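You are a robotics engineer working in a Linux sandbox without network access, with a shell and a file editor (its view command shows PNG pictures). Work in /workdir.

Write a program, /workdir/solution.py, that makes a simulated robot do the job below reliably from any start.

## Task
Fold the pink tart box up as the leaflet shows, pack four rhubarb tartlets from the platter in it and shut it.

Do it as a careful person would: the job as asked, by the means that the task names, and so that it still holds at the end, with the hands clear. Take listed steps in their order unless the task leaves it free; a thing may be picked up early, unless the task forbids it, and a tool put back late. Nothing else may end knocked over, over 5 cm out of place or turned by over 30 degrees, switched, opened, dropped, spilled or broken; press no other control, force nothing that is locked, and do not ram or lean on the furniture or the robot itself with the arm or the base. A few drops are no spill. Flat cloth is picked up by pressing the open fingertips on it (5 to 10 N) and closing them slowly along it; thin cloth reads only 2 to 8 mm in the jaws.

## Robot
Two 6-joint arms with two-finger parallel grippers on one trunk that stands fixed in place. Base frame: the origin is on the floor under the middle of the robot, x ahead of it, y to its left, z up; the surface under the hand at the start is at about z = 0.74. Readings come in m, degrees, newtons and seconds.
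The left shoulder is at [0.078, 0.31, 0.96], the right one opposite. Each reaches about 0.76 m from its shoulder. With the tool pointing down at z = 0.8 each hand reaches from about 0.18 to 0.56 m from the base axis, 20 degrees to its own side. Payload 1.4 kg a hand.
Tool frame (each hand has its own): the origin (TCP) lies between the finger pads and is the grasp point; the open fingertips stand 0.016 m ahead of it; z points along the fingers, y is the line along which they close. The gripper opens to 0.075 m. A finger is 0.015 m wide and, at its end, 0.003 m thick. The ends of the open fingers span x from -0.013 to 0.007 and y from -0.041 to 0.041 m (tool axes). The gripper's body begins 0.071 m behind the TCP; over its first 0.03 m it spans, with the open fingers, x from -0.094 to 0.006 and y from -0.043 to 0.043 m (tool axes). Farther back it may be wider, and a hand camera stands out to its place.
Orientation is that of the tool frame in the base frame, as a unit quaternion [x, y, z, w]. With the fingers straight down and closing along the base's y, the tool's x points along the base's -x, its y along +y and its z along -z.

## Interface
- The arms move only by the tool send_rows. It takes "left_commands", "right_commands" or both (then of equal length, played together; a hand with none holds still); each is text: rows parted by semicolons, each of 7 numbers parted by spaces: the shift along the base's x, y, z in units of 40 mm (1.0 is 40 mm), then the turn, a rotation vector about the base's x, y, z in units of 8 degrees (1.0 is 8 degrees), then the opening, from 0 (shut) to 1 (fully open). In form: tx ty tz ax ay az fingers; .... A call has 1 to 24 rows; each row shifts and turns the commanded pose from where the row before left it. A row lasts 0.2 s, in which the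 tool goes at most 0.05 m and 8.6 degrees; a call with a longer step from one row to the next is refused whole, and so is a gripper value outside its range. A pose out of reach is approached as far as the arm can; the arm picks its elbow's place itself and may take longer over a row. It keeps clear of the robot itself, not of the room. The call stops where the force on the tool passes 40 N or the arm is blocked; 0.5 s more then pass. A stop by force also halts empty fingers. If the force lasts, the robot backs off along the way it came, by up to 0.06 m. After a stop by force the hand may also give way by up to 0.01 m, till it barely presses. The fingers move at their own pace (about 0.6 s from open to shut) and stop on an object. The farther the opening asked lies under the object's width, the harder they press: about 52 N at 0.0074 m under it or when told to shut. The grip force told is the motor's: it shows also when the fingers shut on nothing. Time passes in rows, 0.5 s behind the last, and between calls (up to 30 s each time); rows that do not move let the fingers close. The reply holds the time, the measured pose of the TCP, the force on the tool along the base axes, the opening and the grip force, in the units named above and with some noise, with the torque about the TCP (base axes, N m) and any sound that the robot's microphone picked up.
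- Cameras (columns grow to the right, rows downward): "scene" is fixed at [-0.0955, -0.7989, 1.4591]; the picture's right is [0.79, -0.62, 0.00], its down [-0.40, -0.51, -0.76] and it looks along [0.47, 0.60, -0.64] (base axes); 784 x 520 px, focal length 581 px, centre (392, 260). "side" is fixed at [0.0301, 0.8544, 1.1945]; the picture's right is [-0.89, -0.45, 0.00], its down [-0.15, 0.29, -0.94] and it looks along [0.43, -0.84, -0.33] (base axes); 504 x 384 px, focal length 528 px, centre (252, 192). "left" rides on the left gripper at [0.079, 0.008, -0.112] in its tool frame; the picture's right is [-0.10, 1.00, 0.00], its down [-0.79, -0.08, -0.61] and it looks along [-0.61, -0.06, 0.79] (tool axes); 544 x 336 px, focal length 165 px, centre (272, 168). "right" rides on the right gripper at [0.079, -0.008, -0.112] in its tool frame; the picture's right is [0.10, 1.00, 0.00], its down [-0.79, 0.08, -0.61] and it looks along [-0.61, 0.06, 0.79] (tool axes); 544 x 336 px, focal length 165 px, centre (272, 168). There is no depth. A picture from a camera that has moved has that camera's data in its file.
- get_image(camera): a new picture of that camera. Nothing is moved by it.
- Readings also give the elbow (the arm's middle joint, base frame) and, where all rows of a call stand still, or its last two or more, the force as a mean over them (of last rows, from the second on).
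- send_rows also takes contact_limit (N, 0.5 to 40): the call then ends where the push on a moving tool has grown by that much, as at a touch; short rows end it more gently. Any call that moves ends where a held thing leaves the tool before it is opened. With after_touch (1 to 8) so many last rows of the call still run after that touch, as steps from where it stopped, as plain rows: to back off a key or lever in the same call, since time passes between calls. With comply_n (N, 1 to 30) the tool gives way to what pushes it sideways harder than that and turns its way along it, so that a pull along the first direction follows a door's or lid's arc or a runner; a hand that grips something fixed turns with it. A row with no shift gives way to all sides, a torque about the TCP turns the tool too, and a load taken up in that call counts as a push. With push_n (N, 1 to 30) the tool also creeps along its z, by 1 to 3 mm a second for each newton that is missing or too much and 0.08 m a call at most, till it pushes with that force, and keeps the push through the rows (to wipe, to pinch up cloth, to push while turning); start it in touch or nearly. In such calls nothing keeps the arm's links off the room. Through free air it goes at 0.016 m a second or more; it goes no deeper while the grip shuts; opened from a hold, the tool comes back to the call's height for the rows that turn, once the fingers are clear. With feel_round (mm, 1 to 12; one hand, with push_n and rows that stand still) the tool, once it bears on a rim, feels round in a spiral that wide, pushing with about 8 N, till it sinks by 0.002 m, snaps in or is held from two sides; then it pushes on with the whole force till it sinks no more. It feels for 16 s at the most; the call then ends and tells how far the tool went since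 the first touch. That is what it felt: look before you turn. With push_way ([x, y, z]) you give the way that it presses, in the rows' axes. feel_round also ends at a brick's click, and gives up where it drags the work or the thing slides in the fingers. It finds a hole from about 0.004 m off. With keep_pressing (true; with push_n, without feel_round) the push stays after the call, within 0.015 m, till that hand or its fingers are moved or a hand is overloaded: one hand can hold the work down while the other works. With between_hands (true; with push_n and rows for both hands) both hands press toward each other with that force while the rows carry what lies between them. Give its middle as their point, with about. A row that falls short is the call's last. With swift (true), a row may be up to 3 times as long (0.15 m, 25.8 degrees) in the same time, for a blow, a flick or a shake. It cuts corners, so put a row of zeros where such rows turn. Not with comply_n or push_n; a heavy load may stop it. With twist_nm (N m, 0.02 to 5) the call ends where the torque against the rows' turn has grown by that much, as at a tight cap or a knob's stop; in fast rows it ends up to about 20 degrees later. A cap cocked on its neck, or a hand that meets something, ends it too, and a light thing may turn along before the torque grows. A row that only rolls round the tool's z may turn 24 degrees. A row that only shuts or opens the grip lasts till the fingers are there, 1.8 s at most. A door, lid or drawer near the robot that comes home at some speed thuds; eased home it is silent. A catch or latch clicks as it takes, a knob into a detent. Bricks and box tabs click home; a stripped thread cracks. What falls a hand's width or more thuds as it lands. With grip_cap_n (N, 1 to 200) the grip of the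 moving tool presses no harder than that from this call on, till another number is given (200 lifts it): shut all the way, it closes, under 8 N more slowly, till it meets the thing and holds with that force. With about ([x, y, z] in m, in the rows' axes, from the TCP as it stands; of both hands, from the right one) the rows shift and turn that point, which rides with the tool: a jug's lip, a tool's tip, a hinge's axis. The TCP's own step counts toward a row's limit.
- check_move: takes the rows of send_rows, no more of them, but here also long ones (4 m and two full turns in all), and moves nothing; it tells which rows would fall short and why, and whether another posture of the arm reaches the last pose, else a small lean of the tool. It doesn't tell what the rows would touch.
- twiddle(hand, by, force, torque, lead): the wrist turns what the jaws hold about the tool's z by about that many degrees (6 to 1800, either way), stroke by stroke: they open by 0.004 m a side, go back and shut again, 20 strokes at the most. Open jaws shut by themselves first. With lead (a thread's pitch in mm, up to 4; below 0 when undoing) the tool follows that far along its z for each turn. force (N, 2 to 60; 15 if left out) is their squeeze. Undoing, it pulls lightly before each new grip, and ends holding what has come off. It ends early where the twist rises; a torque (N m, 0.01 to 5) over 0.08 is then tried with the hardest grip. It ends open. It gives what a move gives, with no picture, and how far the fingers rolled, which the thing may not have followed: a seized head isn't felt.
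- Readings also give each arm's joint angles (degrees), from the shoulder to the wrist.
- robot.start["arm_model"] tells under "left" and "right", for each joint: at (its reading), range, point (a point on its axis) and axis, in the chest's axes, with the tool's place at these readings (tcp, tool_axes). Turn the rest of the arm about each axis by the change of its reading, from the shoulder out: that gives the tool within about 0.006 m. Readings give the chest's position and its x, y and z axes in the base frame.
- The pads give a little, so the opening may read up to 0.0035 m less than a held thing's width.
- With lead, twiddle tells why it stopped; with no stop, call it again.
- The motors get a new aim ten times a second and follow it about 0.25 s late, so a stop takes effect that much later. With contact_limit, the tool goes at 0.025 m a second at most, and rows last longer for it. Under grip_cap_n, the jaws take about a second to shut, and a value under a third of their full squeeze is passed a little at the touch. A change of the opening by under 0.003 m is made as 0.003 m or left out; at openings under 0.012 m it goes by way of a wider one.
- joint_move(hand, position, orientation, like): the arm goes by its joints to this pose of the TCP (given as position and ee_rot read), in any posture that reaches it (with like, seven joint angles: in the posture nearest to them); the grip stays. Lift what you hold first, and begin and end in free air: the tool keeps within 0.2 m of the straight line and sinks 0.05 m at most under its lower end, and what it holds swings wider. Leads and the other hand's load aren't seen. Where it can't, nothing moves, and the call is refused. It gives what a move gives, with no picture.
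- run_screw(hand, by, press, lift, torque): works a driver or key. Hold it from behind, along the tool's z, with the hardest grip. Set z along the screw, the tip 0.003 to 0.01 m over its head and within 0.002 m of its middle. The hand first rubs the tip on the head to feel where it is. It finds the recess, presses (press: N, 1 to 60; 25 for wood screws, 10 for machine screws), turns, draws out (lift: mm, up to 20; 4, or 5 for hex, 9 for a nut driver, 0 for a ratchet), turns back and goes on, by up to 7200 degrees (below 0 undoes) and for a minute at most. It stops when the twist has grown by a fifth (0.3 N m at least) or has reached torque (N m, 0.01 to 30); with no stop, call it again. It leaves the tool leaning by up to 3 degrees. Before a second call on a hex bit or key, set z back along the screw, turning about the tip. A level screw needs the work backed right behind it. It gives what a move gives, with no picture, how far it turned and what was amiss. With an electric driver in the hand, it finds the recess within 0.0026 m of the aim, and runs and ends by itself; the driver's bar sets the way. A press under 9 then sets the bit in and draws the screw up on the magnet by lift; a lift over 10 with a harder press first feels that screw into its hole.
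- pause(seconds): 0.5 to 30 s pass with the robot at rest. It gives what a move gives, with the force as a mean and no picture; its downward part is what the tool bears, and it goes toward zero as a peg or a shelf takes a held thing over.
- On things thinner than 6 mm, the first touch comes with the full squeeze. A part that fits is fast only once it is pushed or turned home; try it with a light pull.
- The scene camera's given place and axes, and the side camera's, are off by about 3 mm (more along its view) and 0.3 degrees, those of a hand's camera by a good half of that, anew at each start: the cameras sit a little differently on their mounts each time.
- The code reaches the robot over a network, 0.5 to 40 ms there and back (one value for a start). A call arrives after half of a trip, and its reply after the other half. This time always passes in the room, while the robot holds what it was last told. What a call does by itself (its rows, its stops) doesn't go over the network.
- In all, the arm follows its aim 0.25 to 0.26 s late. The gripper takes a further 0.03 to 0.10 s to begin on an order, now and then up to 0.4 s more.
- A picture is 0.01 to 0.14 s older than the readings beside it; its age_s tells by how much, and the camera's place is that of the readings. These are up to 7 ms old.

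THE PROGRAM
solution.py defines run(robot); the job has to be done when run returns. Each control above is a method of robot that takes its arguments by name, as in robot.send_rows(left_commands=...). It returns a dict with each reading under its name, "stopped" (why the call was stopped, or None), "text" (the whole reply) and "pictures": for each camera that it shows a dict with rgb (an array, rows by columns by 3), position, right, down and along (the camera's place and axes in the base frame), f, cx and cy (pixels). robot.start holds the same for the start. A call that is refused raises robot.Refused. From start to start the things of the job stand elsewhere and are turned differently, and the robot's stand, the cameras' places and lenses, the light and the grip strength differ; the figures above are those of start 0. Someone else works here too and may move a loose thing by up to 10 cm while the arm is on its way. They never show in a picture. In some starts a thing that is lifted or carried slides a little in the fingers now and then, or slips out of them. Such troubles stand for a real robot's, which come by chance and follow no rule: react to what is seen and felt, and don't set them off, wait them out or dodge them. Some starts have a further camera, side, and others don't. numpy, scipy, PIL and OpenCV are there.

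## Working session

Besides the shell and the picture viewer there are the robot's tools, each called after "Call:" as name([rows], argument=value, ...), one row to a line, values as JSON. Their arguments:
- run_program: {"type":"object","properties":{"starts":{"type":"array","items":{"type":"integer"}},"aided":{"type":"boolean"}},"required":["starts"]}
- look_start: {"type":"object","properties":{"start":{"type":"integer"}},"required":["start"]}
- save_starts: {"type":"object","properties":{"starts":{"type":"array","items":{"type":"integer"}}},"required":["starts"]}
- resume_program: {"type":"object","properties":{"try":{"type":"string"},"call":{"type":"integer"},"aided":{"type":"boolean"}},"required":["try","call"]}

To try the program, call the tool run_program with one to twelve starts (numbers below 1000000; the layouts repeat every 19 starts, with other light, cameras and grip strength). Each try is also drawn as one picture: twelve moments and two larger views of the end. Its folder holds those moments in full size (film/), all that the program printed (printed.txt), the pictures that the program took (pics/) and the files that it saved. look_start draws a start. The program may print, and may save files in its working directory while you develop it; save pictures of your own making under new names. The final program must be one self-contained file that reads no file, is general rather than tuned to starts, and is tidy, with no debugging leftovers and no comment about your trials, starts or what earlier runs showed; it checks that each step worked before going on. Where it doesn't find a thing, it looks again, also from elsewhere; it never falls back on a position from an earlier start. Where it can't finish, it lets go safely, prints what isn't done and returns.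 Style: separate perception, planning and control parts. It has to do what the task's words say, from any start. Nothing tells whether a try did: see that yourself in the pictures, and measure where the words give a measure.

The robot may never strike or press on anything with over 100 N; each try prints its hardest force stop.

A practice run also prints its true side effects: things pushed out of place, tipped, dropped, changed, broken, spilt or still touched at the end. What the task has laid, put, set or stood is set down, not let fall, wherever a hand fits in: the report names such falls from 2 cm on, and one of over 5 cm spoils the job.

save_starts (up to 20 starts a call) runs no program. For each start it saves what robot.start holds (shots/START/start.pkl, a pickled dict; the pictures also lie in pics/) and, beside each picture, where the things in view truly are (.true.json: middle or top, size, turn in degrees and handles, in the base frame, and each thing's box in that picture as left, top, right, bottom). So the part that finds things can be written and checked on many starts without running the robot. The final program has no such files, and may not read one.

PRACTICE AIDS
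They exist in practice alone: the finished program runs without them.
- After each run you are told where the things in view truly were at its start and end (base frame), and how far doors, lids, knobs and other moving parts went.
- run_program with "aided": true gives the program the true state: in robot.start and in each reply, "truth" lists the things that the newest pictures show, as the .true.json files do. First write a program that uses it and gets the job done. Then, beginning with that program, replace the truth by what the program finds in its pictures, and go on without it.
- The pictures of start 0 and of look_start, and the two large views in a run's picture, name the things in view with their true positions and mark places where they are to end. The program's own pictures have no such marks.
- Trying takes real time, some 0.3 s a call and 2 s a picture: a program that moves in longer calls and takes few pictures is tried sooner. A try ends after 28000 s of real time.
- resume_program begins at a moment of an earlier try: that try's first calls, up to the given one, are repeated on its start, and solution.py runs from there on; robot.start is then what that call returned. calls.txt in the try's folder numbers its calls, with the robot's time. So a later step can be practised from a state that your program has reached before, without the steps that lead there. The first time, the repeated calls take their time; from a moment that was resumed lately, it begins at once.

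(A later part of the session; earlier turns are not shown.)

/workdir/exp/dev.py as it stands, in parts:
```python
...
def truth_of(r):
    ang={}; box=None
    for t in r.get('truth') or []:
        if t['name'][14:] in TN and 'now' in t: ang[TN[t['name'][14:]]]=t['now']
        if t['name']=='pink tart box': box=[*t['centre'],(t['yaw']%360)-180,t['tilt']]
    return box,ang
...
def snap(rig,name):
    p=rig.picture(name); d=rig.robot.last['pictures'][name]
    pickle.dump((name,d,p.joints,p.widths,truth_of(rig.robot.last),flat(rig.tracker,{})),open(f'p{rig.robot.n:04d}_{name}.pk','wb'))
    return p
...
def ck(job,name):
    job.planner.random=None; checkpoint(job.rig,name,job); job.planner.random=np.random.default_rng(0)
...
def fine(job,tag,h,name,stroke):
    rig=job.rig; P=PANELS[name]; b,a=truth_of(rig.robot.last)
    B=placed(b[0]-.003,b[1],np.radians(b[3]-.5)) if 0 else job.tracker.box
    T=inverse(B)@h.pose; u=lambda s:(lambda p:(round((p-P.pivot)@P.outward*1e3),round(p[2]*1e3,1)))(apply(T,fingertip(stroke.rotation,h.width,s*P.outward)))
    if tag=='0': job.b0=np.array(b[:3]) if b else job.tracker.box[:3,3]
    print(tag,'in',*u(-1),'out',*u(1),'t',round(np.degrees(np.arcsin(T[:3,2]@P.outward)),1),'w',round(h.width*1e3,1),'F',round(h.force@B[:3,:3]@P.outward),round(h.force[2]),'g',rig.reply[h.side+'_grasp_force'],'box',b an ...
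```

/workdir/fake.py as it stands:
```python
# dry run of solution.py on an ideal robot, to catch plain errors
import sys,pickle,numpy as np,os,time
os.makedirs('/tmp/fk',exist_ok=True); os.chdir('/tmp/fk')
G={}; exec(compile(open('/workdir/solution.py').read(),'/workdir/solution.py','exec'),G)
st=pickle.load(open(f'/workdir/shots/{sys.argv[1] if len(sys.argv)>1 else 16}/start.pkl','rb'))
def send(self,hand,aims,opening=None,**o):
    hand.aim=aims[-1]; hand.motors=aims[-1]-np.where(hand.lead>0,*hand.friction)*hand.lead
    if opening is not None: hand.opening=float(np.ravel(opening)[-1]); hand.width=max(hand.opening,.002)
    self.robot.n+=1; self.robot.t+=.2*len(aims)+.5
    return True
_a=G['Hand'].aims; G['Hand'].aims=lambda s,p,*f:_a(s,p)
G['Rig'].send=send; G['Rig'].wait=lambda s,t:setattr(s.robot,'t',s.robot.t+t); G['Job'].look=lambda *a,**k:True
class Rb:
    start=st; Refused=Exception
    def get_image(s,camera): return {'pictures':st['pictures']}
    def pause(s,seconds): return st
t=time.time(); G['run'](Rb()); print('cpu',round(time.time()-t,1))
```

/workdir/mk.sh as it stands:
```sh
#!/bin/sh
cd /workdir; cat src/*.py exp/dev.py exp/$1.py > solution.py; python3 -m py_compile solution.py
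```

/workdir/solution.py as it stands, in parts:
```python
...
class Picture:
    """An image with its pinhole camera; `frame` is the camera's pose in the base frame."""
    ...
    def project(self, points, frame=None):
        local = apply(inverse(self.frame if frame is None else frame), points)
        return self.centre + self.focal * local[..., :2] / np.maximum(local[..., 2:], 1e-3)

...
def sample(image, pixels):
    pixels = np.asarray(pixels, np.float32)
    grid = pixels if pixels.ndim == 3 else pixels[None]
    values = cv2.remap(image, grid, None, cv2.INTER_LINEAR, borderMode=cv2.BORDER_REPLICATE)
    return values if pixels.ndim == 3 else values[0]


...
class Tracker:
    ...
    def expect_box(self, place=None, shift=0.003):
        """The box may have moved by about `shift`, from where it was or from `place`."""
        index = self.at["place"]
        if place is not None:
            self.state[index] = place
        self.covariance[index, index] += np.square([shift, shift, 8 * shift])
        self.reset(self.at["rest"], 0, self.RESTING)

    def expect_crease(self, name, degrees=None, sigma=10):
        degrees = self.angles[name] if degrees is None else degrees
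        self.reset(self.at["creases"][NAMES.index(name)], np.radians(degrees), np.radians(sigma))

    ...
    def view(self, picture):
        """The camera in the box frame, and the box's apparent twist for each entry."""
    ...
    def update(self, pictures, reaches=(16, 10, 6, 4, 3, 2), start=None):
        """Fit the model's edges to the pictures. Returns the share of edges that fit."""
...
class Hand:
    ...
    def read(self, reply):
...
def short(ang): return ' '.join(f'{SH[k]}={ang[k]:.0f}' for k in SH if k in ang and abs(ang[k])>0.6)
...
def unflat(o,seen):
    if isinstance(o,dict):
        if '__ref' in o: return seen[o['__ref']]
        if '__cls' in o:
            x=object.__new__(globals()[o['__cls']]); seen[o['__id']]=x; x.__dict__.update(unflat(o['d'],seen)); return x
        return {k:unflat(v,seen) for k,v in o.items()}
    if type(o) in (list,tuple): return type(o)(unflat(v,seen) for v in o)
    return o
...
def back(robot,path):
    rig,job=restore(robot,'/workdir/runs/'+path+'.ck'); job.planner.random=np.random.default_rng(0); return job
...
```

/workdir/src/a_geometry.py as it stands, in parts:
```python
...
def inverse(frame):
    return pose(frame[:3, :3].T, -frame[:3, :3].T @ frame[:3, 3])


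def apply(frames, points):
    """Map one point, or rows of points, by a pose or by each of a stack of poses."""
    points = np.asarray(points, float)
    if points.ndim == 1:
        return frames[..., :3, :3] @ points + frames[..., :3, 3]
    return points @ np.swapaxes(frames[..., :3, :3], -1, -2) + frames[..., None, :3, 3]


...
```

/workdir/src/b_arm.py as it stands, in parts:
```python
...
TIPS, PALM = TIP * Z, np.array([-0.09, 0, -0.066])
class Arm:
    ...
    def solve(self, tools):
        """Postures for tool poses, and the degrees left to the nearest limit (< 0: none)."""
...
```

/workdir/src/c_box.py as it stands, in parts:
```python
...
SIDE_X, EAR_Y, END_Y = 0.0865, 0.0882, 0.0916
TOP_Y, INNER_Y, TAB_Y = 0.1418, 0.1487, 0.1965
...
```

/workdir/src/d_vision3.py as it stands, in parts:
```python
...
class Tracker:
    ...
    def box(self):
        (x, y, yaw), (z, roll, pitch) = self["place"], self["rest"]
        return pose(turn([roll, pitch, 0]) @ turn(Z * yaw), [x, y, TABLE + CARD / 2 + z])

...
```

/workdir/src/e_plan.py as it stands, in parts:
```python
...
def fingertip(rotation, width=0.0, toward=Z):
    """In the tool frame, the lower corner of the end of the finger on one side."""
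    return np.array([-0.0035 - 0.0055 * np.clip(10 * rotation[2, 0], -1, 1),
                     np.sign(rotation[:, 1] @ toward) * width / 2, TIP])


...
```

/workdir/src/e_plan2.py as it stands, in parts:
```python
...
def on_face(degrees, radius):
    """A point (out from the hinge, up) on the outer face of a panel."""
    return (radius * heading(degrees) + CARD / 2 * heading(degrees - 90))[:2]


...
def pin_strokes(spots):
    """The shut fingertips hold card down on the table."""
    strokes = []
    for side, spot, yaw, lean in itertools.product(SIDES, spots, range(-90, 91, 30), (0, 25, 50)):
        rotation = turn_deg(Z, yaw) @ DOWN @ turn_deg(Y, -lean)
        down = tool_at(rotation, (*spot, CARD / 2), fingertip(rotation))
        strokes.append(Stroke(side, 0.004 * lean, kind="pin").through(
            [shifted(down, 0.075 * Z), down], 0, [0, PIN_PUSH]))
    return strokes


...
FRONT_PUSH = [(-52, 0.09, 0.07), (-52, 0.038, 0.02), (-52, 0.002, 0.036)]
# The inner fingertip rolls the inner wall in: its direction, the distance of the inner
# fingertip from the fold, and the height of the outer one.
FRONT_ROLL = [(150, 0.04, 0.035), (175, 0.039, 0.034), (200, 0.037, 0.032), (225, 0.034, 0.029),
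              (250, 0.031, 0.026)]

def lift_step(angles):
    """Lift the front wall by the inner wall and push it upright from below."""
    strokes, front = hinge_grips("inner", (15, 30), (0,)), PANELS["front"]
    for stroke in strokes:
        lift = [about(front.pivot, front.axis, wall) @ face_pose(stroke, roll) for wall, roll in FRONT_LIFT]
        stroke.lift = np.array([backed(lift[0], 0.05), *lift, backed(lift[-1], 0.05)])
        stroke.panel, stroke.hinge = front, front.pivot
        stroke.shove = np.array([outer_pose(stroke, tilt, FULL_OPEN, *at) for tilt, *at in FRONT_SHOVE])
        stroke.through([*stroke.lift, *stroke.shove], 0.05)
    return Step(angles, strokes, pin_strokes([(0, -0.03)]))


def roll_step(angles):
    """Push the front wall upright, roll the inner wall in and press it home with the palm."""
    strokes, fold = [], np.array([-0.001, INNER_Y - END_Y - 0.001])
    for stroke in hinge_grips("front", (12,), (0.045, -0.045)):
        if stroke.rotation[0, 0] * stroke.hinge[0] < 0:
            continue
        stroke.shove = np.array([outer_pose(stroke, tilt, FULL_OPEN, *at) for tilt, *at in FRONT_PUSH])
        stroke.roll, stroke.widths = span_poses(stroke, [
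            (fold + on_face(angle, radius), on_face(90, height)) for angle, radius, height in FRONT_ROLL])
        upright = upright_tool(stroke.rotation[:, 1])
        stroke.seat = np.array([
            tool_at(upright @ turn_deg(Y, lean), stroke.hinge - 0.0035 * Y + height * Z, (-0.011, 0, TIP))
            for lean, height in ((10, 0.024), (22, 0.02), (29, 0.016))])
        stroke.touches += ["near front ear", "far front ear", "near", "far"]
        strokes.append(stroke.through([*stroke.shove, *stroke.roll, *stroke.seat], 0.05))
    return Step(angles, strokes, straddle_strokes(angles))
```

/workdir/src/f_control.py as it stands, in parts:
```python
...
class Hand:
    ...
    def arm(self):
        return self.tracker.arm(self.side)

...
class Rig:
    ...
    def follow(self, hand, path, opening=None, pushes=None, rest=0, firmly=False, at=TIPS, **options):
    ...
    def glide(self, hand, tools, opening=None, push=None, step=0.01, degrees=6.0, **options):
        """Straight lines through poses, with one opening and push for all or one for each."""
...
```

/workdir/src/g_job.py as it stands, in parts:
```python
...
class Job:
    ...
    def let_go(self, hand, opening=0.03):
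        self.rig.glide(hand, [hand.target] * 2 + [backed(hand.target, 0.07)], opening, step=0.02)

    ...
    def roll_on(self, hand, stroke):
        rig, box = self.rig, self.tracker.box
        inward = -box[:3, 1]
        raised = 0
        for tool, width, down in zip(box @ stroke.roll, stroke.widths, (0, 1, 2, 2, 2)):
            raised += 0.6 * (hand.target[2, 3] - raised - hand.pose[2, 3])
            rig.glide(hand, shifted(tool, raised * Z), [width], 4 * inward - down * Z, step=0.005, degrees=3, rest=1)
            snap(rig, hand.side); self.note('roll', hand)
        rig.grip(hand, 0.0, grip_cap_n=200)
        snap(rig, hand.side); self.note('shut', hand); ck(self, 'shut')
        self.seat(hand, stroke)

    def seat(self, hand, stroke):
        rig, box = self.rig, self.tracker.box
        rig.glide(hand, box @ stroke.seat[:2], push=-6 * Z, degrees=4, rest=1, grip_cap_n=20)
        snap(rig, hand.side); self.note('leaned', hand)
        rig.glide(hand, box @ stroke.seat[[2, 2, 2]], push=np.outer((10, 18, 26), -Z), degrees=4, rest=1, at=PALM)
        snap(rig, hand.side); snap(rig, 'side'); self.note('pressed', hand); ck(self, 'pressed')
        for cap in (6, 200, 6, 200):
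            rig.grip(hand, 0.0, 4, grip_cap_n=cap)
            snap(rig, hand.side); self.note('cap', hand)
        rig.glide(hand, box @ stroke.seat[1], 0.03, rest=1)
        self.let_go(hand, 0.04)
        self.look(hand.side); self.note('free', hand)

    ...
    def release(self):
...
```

Call:
resume_program(try="runs/064_start16", call=333, aided=true)

```text
start 16: the program ran to its end; ended at 633 s after 12 calls; force stops 0; side effects: none; picture: runs/067_start16/film.png
truly, at the start (base frame, m): pink tart box middle [0.365, -0.046, 0.741], turned -169.0 degrees; rhubarb tartlet middle [0.386, 0.232, 0.76], turned -79.0 degrees; pink tart box inside top [0.365, -0.047, 0.743], turned -169.0 degrees; rhubarb tartlet middle [0.37, 0.319, 0.76], turned -42.0 degrees; rhubarb tartlet middle [0.294, 0.215, 0.76], turned -5.0 degrees; rhubarb tartlet middle [0.278, 0.302, 0.76], turned 32.0 degrees; pink tart box right front ear middle [0.233, 0.049, 0.741], turned to -0.0 degrees (shut 90.0, open 0.0); pink tart box front wall middle [0.343, 0.069, 0.741], turned to -0.0 degrees (shut 90.0, open 0.0); pink tart box wall top middle [0.338, 0.097, 0.741], turned to -0.0 degrees (shut 90.0, open 0.0); pink tart box inner wall middle [0.333, 0.124, 0.741], turned to 0.0 degrees (shut 90.0, open 0.0); pink tart box right side middle [0.255, -0.066, 0.741], turned to 0.0 degrees (shut 90.0, open 0.0); platter middle [0.332, 0.267, 0.744], turned 101.0 degrees; pink tart box left front ear middle [0.453, 0.09, 0.741], turned to -0.0 degrees (shut 90.0, open 0.0); pink tart box left side middle [0.474, -0.025, 0.741], turned to 0.0 degrees (shut 90.0, open 0.0); pink tart box right back ear middle [0.276, -0.18, 0.741], turned to 0.0 degrees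 (shut 90.0, open 0.0); pink tart box back wall middle [0.386, -0.161, 0.741], turned to -0.0 degrees (shut 90.0, open 0.0)
truly, at the end (base frame, m): pink tart box middle [0.405, -0.162, 0.742], turned -166.0 degrees; rhubarb tartlet middle [0.386, 0.232, 0.76], turned -79.0 degrees; pink tart box inside top [0.406, -0.164, 0.743], turned -166.0 degrees; rhubarb tartlet middle [0.37, 0.319, 0.76], turned -42.0 degrees; rhubarb tartlet middle [0.294, 0.215, 0.76], turned -5.0 degrees; rhubarb tartlet middle [0.278, 0.302, 0.76], turned 32.0 degrees; pink tart box inner wall middle [0.381, -0.066, 0.795], turned to 73.4 degrees (shut 90.0, open 0.0); pink tart box wall top middle [0.375, -0.043, 0.784], turned to 37.1 degrees (shut 90.0, open 0.0); pink tart box front wall middle [0.379, -0.058, 0.761], turned to 51.7 degrees (shut 90.0, open 0.0); pink tart box left front ear middle [0.443, -0.059, 0.771], turned to 84.9 degrees (shut 90.0, open 0.0); pink tart box right front ear middle [0.323, -0.088, 0.771], turned to 83.0 degrees (shut 90.0, open 0.0); pink tart box right back ear middle [0.367, -0.27, 0.77], turned to 76.7 degrees (shut 90.0, open 0.0); pink tart box left back ear middle [0.489, -0.236, 0.771], turned to 81.7 degrees (shut 90.0, open 0.0); pink tart box back wall middle [0.434, -0.275, 0.742], turned to 0.0 degrees (shut 90.0, open 0.0); pink tart box left side middle [0.493, -0.14, 0.766], turned to 80.4 degrees (shut 90.0, open 0.0); pink tart box right side middle [0.317, -0.185, 0.766], turned to 81.1 degrees (shut 90.0, open 0.0)
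truly, parts that move: pink tart box right front ear turns from 90 (shut) to 0 (open) degrees: -0 at the start, -0 to 83 on the way, 83 at the end; pink tart box front wall turns from 90 (shut) to 0 (open) degrees: -0 at the start, -0 to 90.6 on the way, 51.7 at the end; pink tart box wall top turns from 90 (shut) to 0 (open) degrees: -0 at the start, -0 to 69.3 on the way, 37.1 at the end; pink tart box inner wall turns from 90 (shut) to 0 (open) degrees: 0 at the start, 0 to 127.8 on the way, 73.4 at the end; pink tart box right side turns from 90 (shut) to 0 (open) degrees: 0 at the start, 0 to 91.9 on the way, 81.1 at the end; pink tart box left front ear turns from 90 (shut) to 0 (open) degrees: -0 at the start, -0 to 84.9 on the way, 84.9 at the end; pink tart box left side turns from 90 (shut) to 0 (open) degrees: 0 at the start, 0 to 92 on the way, 80.4 at the end; pink tart box right back ear turns from 90 (shut) to 0 (open) degrees: 0 at the start, 0 to 79.8 on the way, 76.7 at the end
335 20 0.008 53,83,29 t0.3 w8.4 F-1,4,3 g28 b1,-3,-1 top=56 in=123 57.0 11 615.0
337 26 0.0085 53,83,28 t0.7 w8.7 F0,1,4 g21 b1,-3,-1 top=66 in=114 57.0 11 620.7
339 30 0.009 53,82,27 t1.2 w9.6 F0,2,3 g7 b1,-3,-1 top=69 in=109 56.0 11 626.1
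L0.2 342 free 14,89,80 t0.5 w39.7 F1,0,0 g0 b-1,1,0 in=78 top=39 fr=52
L0.3 CHECKPOINT rolled call 345 t 633.2
```

```bash
cd /workdir && cat exp/e21.py; cat runs/044_start16/printed.txt | cut -c1-110; python3 - <<'E'
exec(open('/workdir/solution.py').read())
j=back(None,'031_start16/flap'); print(short(j.tracker.angles))
E
```

```text
def run(robot):
    job=back(robot,'052_start16/sides'); A=lambda: job.tracker.angles
    job.flatten(job.prepare(flatten_step(A(),'flap',174)))
    E=['near back ear','far back ear','far front ear','near front ear']
    for k,n in enumerate(E):
        job.fold_ear(job.prepare(ear_step(A(),n),(ear_step(A(),m) for m in E[k+1:])))
    job.release(); ck(job,'ears'); print(short(A()))
    job.roll_front(job.prepare(front_step(A()))); job.release(); ck(job,'rolled')
109 clasped -92,10,23 t1.1 w2.0 F-2,0,0 g59 b-6,-1,0 N=91
110 bent -70,11,16 t45.4 w2.0 F-4,-1,3 g59 b-1,-2,1 N=135
112 bent -96,9,27 t-5.1 w2.0 F2,0,0 g59 b-8,-2,1 N=84
L0.8 114 free -88,0,99 t-8.2 w29.9 F0,0,-1 g0 b0,-2,0 N=78
118 clasped 84,-1,23 t-0.4 w2.0 F3,0,-1 g59 b-3,-2,0 F=89
119 bent 64,-2,13 t44.0 w2.0 F0,-1,6 g59 b-6,-2,0 F=135
121 bent 83,0,21 t-7.8 w2.0 F-4,0,4 g59 b-7,-1,0 F=82
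L0.2 123 free 104,-3,94 t-6.1 w29.9 F0,0,0 g0 b-2,-4,0 F=77
L0.6 129 planted -75,-229,3 t-3.9 w74.2 F-1,0,20 g0 b-2,1,0 flap=75
131 ploughed -51,-232,8 t-30.0 w35.7 F-4,0,23 g0 b-2,1,0 NW=127
133 ploughed -52,-228,2 t-5.9 w16.2 F2,-2,25 g0 b-2,1,0 NW=172
135 ploughed -73,-231,8 t-11.6 w74.2 F-1,-1,26 g0 b-2,1,0 NW=92
L0.6 138 free -70,-232,83 t-10.6 w75.1 F0,0,-1 g0 b-3,0,0
L0.4 144 planted 74,-228,2 t3.9 w74.5 F2,0,21 g0 b-2,1,0
146 ploughed 48,-224,6 t29.6 w34.8 F2,1,25 g0 b-2,1,0 FW=124
148 ploughed 48,-229,1 t5.7 w16.8 F-2,0,24 g6 b-2,1,0 FW=172
150 ploughed 69,-228,6 t11.8 w73.9 F2,1,24 g0 b-1,1,0 FW=90
L0.4 153 free 69,-227,84 t12.7 w74.5 F0,1,-1 g0 b-4,1,1
L0.6 158 planted 1,-305,2 t-3.5 w74.2 F0,-4,23 g0 b-1,0,0
160 ploughed -2,-283,7 t-29.4 w36.0 F0,-3,24 g0 b-1,0,0 flap=124
162 ploughed 1,-279,2 t-5.8 w16.2 F-1,3,24 g1 b-1,0,0 flap=172
164 ploughed 1,-301,6 t-11.2 w74.5 F-2,-2,25 g0 b-1,0,0 flap=91
L0.5 167 free 3,-302,83 t-11.4 w75.1 F0,0,0 g0 b-1,-1,0
L0.6 172 down -15,166,-1 t-2.5 w75.1 F1,2,22 g0 b0,-1,0
173 shut -15,166,-1 t-2.6 w55.4 F2,5,24 g14 b0,2,0
174 tilted -16,154,16 t44.3 w51.6 F0,4,26 g0 b0,2,0 in=30 top=6
177 clasped -14,151,39 t-2.8 w2.9 F3,2,3 g25 b-2,-4,-1 in=69 top=12
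L0.5 183 clasped 0,144,32 t-0.3 w2.0 F3,2,0 g59 b-2,-5,0 in=75 fr=2
184 bent -1,128,24 t29.4 w2.0 F-2,-2,8 g59 b-1,-6,1 in=110 fr=-0 top=9
186 bent 0,148,27 t-12.6 w2.0 F-2,-2,5 g59 b-2,-7,0 in=77 top=1
L0.5 188 free 1,169,96 t-12.0 w30.2 F1,0,-1 g0 b0,-2,0 in=63
CHECKPOINT inner call 188 t 347.1
N=78 F=77 top=1 in=63 flap=91 NF=-1 NB=-1 FF=-1 FB=-1 NW=92 FW=90
far front ear right 142 86 0.2
L0.1 192 gripped 91,130,27 t-3.7 w2.0 F3,0,0 g59 b4,0,0 F=86 bk=-2
195 twisted 53,63,26 t9.1 w2.0 F3,3,9 g59 b198,106,138 tilt3 fr=2 F=99
L0.3 199 free 93,112,91 t-0.4 w30.2 F-4,-1,-2 g0 b0,1,0 FF=-8 F=77 bk=-0
near front ear right 134 86 0.32
L0.4 203 gripped -93,127,27 t3.1 w2.0 F2,-2,0 g59 b-3,1,1 N=87
206 twisted -65,50,26 t-3.7 w2.3 F-3,0,7 g59 b-3,-6,3 NF=136
L0.6 210 free -53,90,96 t0.3 w30.2 F0,0,-1 g0 b-1,2,1 NF=78 N=79
Traceback (most recent call last):
  File "solution.py", line 1553, in run
    job.fold_ear(n)
    ~~~~~~~~~~~~^^^
  File "solution.py", line 1425, in fold_ear
    stroke = self.planner.choose(ear_strokes(name, self.tracker.angles[name]))
  File "solution.py", line 762, in choose
    raise Stuck("no hand reaches")
<run_path>.Stuck: no hand reaches
N=69 F=71 fr=1 flap=76 NF=-1 NB=-1 FF=-1 FB=-1 NW=70 FW=70
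```

```bash
cd /workdir
python3 - <<'E'
p='src/e_plan2.py'; s=open(p).read()
a=s.index("FRONT_ROLL = "); b=s.index("def lift_step")
s=s[:a]+"""FRONT_ROLL = [(150, 0.02, 0.035), (175, 0.022, 0.034), (200, 0.027, 0.03), (225, 0.034, 0.022),
              (250, 0.041, 0.011)]


"""+s[b:]
s=s.replace("((10, 0.024), (22, 0.02), (29, 0.016))","((10, 0.012), (18, 0.012), (25, 0.012))")
open(p,'w').write(s)
p='src/g_job.py'; s=open(p).read()
s=s.replace("stroke.widths, (0, 1, 2, 2, 2))","stroke.widths, (0, 3, 5, 7, 9))")
a=s.index("        rig.glide(hand, box @ stroke.seat[:2]"); b=s.index("        rig.glide(hand, box @ stroke.seat[1], 0.03, rest=1)")
s=s[:a]+"""        rig.glide(hand, box @ stroke.seat, 0.007, push=-8 * Z, degrees=4, rest=1, at=PALM)
        snap(rig, hand.side); self.note('leaned', hand, (apply(inverse(box) @ hand.pose, PALM) * 1e3).round())
        for light in (0.008, 0.009):
            widths = [0, 0, light, light, light] * 4 + [light] * 2
            pushes = [14] + [28] * (len(widths) - 3) + [14, 4]
            rig.follow(hand, [hand.goal] * len(widths), widths, np.outer(pushes, -Z - 0.2 * box[:3, 1]), at=PALM)
            snap(rig, hand.side); self.note('pressed', hand, (apply(inverse(box) @ hand.pose, PALM) * 1e3).round())
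"""+s[b:]
open(p,'w').write(s)
E
./mk.sh e25; python3 fake.py 2>&1| tail -14
```

```text
CHECKPOINT shoved call 310 t 30.400000000000002
312 roll -51,85,52 t-59.4 w37.6 F3,-1,-1 g0 b
314 roll -52,81,48 t-46.3 w35.2 F3,-1,-1 g0 b
316 roll -53,80,39 t-32.4 w33.8 F3,-1,-1 g0 b
318 roll -53,80,28 t-21.6 w29.8 F3,-1,-1 g0 b
320 roll -50,85,15 t-21.4 w19.3 F3,-1,-1 g0 b
322 shut -50,85,15 t-21.4 w2.0 F3,-1,-1 g0 b
CHECKPOINT shut call 322 t 40.8
324 leaned -52,89,13 t0.3 w7.0 F3,-1,-1 g0 b [61. 89. 51.]
326 pressed -52,89,13 t0.3 w8.0 F3,-1,-1 g0 b [61. 89. 51.]
328 pressed -52,89,13 t0.3 w9.0 F3,-1,-1 g0 b [61. 89. 51.]
330 free -31,89,79 t0.4 w40.0 F3,-1,-1 g0 b
CHECKPOINT rolled call 332 t 60.099999999999994
cpu 1.0
```

```bash
cd /workdir && python3 - <<'E'
p='src/e_plan2.py'; s=open(p).read()
a=s.index("# The inner fingertip rolls the inner wall in"); b=s.index("def lift_step")
s=s[:a]+"""# The inner fingertip strokes the inner wall in and down, which draws the top strip over:
# its distance out from the hinge, its height, and the height of the outer fingertip.
FRONT_ROLL = [(-0.023, 0.072, 0.037), (-0.025, 0.06, 0.036), (-0.027, 0.049, 0.034),
              (-0.029, 0.033, 0.027), (-0.022, 0.015, 0.015), (-0.011, 0.009, 0.009)]


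"""+s[b:]
s=s.replace("""[
            (fold + on_face(angle, radius), on_face(90, height)) for angle, radius, height in FRONT_ROLL])""","""[((out, up), on_face(90, height)) for out, up, height in FRONT_ROLL])""")
s=s.replace("strokes, fold = [], np.array([-0.001, INNER_Y - END_Y - 0.001])","strokes = []")
open(p,'w').write(s)
p='src/g_job.py'; s=open(p).read()
s=s.replace("stroke.widths, (0, 3, 5, 7, 9))","stroke.widths, (0, 3, 5, 7, 9, 12))")
open(p,'w').write(s)
E
./mk.sh e25; python3 fake.py 2>&1| tail -24
```

```text
302 held -88,20,34 t-1.0 w2.0 F3,-1,-1 g0 b
305 on ears 1,-97,42 t-0.2 w75.0 F0,0,-1 g0 b
306 squared 1,-100,41 t-0.4 w75.0 F0,0,-1 g0 b
307 free -85,66,89 t-1.0 w30.0 F3,-1,-1 g0 b
CHECKPOINT squared call 307 t 21.3
310 swung -53,71,65 t-51.7 w75.0 F3,-1,-1 g0 b 90 4
310 tilted -53,71,65 t-51.7 w75.0 F3,-1,-1 g0 b
CHECKPOINT shoved call 310 t 30.400000000000002
312 roll -51,82,55 t-54.9 w42.7 F3,-1,-1 g0 b
314 roll -53,81,48 t-41.8 w35.8 F3,-1,-1 g0 b
316 roll -53,80,42 t-27.4 w32.2 F3,-1,-1 g0 b
318 roll -53,79,31 t-10.7 w31.1 F3,-1,-1 g0 b
320 roll -53,82,16 t0.4 w23.5 F3,-1,-1 g0 b
322 roll -50,87,12 t-0.0 w12.5 F3,-1,-1 g0 b
324 shut -50,87,12 t-0.0 w2.0 F3,-1,-1 g0 b
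CHECKPOINT shut call 324 t 42.3
326 leaned -52,89,13 t0.3 w7.0 F3,-1,-1 g0 b [61. 89. 51.]
328 pressed -52,89,13 t0.3 w8.0 F3,-1,-1 g0 b [61. 89. 51.]
330 pressed -52,89,13 t0.3 w9.0 F3,-1,-1 g0 b [61. 89. 51.]
332 free -31,89,79 t0.4 w40.0 F3,-1,-1 g0 b
CHECKPOINT rolled call 334 t 60.599999999999994
cpu 1.0
```

Call:
resume_program(try="runs/060_start16", call=298, aided=true)

```text
start 16: the program ran to its end; ended at 629 s after 43 calls; force stops 0; side effects: none; picture: runs/068_start16/film.png
truly, at the start (base frame, m): pink tart box middle [0.365, -0.046, 0.741], turned -169.0 degrees; rhubarb tartlet middle [0.386, 0.232, 0.76], turned -79.0 degrees; pink tart box inside top [0.365, -0.047, 0.743], turned -169.0 degrees; rhubarb tartlet middle [0.37, 0.319, 0.76], turned -42.0 degrees; rhubarb tartlet middle [0.294, 0.215, 0.76], turned -5.0 degrees; rhubarb tartlet middle [0.278, 0.302, 0.76], turned 32.0 degrees; pink tart box right front ear middle [0.233, 0.049, 0.741], turned to -0.0 degrees (shut 90.0, open 0.0); pink tart box front wall middle [0.343, 0.069, 0.741], turned to -0.0 degrees (shut 90.0, open 0.0); pink tart box wall top middle [0.338, 0.097, 0.741], turned to -0.0 degrees (shut 90.0, open 0.0); pink tart box inner wall middle [0.333, 0.124, 0.741], turned to 0.0 degrees (shut 90.0, open 0.0); pink tart box right side middle [0.255, -0.066, 0.741], turned to 0.0 degrees (shut 90.0, open 0.0); platter middle [0.332, 0.267, 0.744], turned 101.0 degrees; pink tart box left front ear middle [0.453, 0.09, 0.741], turned to -0.0 degrees (shut 90.0, open 0.0); pink tart box left side middle [0.474, -0.025, 0.741], turned to 0.0 degrees (shut 90.0, open 0.0); pink tart box right back ear middle [0.276, -0.18, 0.741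], turned to 0.0 degrees (shut 90.0, open 0.0); pink tart box back wall middle [0.386, -0.161, 0.741], turned to -0.0 degrees (shut 90.0, open 0.0)
truly, at the end (base frame, m): pink tart box middle [0.403, -0.162, 0.742], turned -163.0 degrees; rhubarb tartlet middle [0.386, 0.232, 0.76], turned -79.0 degrees; pink tart box inside top [0.404, -0.163, 0.743], turned -163.0 degrees; rhubarb tartlet middle [0.37, 0.319, 0.76], turned -42.0 degrees; rhubarb tartlet middle [0.294, 0.215, 0.76], turned -5.0 degrees; rhubarb tartlet middle [0.278, 0.302, 0.76], turned 32.0 degrees; pink tart box inner wall middle [0.374, -0.067, 0.796], turned to 72.6 degrees (shut 90.0, open 0.0); pink tart box wall top middle [0.367, -0.045, 0.784], turned to 36.6 degrees (shut 90.0, open 0.0); pink tart box right front ear middle [0.316, -0.092, 0.771], turned to 82.3 degrees (shut 90.0, open 0.0); pink tart box front wall middle [0.371, -0.059, 0.761], turned to 51.8 degrees (shut 90.0, open 0.0); pink tart box left front ear middle [0.436, -0.056, 0.771], turned to 84.0 degrees (shut 90.0, open 0.0); pink tart box left back ear middle [0.492, -0.232, 0.771], turned to 78.2 degrees (shut 90.0, open 0.0); pink tart box right back ear middle [0.37, -0.269, 0.771], turned to 82.0 degrees (shut 90.0, open 0.0); pink tart box right side middle [0.317, -0.189, 0.766], turned to 80.1 degrees (shut 90.0, open 0.0); pink tart box back wall middle [0.438, -0.273, 0.741], turned to -0.0 degrees (shut 90.0, open 0.0); pink tart box left side middle [0.49, -0.135, 0.766], turned to 79.4 degrees (shut 90.0, open 0.0)
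truly, parts that move: pink tart box right front ear turns from 90 (shut) to 0 (open) degrees: -0 at the start, -0 to 90.2 on the way, 82.3 at the end; pink tart box front wall turns from 90 (shut) to 0 (open) degrees: -0 at the start, -0 to 90.7 on the way, 51.8 at the end; pink tart box wall top turns from 90 (shut) to 0 (open) degrees: -0 at the start, -0 to 68.9 on the way, 36.6 at the end; pink tart box inner wall turns from 90 (shut) to 0 (open) degrees: 0 at the start, 0 to 139.8 on the way, 72.6 at the end; pink tart box right side turns from 90 (shut) to 0 (open) degrees: 0 at the start, 0 to 91.9 on the way, 80.1 at the end; pink tart box left front ear turns from 90 (shut) to 0 (open) degrees: -0 at the start, -0 to 90.2 on the way, 84 at the end; pink tart box left side turns from 90 (shut) to 0 (open) degrees: 0 at the start, 0 to 92 on the way, 79.4 at the end; pink tart box right back ear turns from 90 (shut) to 0 (open) degrees: 0 at the start, 0 to 84 on the way, 82 at the end
L0.3 303 held -84,16,38 t-0.8 w2.0 F-2,2,0 g59 b3,0,0 N=91 NF=88 fr=45
L0.4 308 on ears 1,-95,43 t-0.2 w75.1 F3,1,3 g0 b0,-1,0 FB=80 F=92
309 squared 0,-94,42 t0.1 w74.8 F0,0,16 g0 b0,-1,0
L0.3 311 free -88,70,84 t-1.1 w29.9 F1,-2,0 g0 b1,3,0
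CHECKPOINT squared call 311 t 584.8
L0.4 315 swung -48,69,70 t-52.8 w74.8 F-2,5,1 g1 b1,1,1 NF=90 fr=88 FF=90 93 4
315 tilted -48,69,70 t-52.8 w74.8 F-2,5,1 g1 b1,1,1
CHECKPOINT shoved call 315 t 595.1
317 roll -50,75,60 t-56.4 w42.6 F-1,1,2 g1 b-2,-2,2 tilt4 bk=4 NB=84
319 roll -48,75,46 t-43.2 w35.7 F-2,4,3 g0 b-2,-2,3 top=5 in=82 fr=90 bk=0
321 roll -47,74,40 t-28.8 w32.2 F-3,4,5 g1 b-2,-2,3 top=8 in=102
323 roll -46,73,32 t-13.6 w31.6 F-1,4,4 g2 b-2,-3,3 in=121 fr=87
325 roll -45,73,17 t-3.2 w24.1 F-5,7,7 g4 b-2,-3,3 in=140 fr=90 top=11
327 roll -44,77,15 t-1.7 w13.9 F2,1,16 g14 b-2,-3,3 in=130 top=39
329 shut -45,81,13 t-0.8 w8.4 F1,1,11 g43 b-2,-3,3 in=124 top=54
CHECKPOINT shut call 329 t 609.2
331 leaned -47,79,15 t-0.6 w8.4 F-2,1,7 g42 b-2,-3,3 in=122 top=58 [65. 84. 57.]
333 pressed -46,78,15 t-0.9 w8.4 F-5,4,4 g42 b-1,-3,3 [66. 83. 56.]
335 pressed -46,78,15 t-1.7 w9.6 F-4,4,4 g3 b-1,-3,3 in=111 top=69 [66. 81. 55.]
L0.1 338 free -18,77,76 t-6.0 w39.7 F-4,4,-1 g0 b-4,12,-1 in=75 top=38 fr=52
L0.5 CHECKPOINT rolled call 341 t 628.6
```

```bash
cd /workdir && cat > t21.py <<'E'
exec(open('solution.py').read())
from PIL import Image
out=[]
for f in ('063_start16/p0117_right','063_start16/p0108_right','068_start16/p0313_left'):
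    name,d,joints,widths,truth,tr=pickle.load(open(f'runs/{f}.pk','rb')); tr=unflat(tr,{})
    p=Picture(d); p.name=name; p.joints=joints
    for k,v in truth[1].items(): tr.expect_crease(k,v,.5)
    tr.expect_box(); print(tr.update([p]))
    cam=tr.view(p)[0]; print(cam[:3,3])
    xs,ys=np.meshgrid(np.arange(-.09,.09,.0002),np.arange(.105,.065,-.0002))
    im=sample(d['rgb'],p.project(np.dstack([xs,ys,xs*0+.0015]),cam)); im=(255*(im/255)**.8).astype('u1')
    for y in (.0916,.0862,.0832):
        r=int((.105-y)/.0002); im[r,::12]=(255,255,0)
    out.append(im)
Image.fromarray(np.vstack(out)).save('v/a.png')
E
python3 t21.py
```

```text
0.6161616161616161
[-0.084   0.0597  0.1651]
0.6802721088435374
[-0.084   0.1701  0.2031]
0.4088888888888889
[-0.1094  0.2747  0.1797]
```

View /workdir/v/a.png

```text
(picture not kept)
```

```bash
cd /workdir && cat > exp/e26.py <<'E'
def run(robot):
    job=back(robot,'068_start16/shut'); A=lambda: job.tracker.angles; rig=job.rig
    s=job.stroke; hand=rig.hands[s.side]; box=job.tracker.box
    def say(t):
        snap(rig,hand.side); a=truth_of(rig.robot.last)[1]; job.note(t,hand,(apply(inverse(box)@hand.pose,PALM)*1e3).round()[2],a['front'],a['top'],a['inner'])
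    rig.glide(hand, box @ s.seat, 0.007, push=-8 * Z, degrees=4, rest=1, at=PALM); say('lean')
    T=hand.pose
    for push,wide in ((30,.012),(32,.0135),(34,.012)):
        W=[wide]*5+[w for x in np.arange(.0099,.005,-.0007) for w in (x,.013)]+[.013]*2
        P=[2,2,16]+[push]*(len(W)-5)+[18,9]
        rig.follow(hand,[hand.arm.solve(T)[0]]*len(W),W,np.outer(P,-Z-0.1*box[:3,1]),at=PALM,grip_cap_n=200); say(f'{push} {wide}')
    snap(rig,'side'); snap(rig,'right')
    rig.glide(hand,hand.pose,0.03,rest=1)
    job.let_go(hand,0.04); job.look(hand.side); job.note('free',hand)
    job.release(); ck(job,'rolled')
E
./mk.sh e26; python3 fake.py 2>&1| tail -2
```

```text
                                                                                                                            ~^^^^^^^^^
KeyError: 'front'
```

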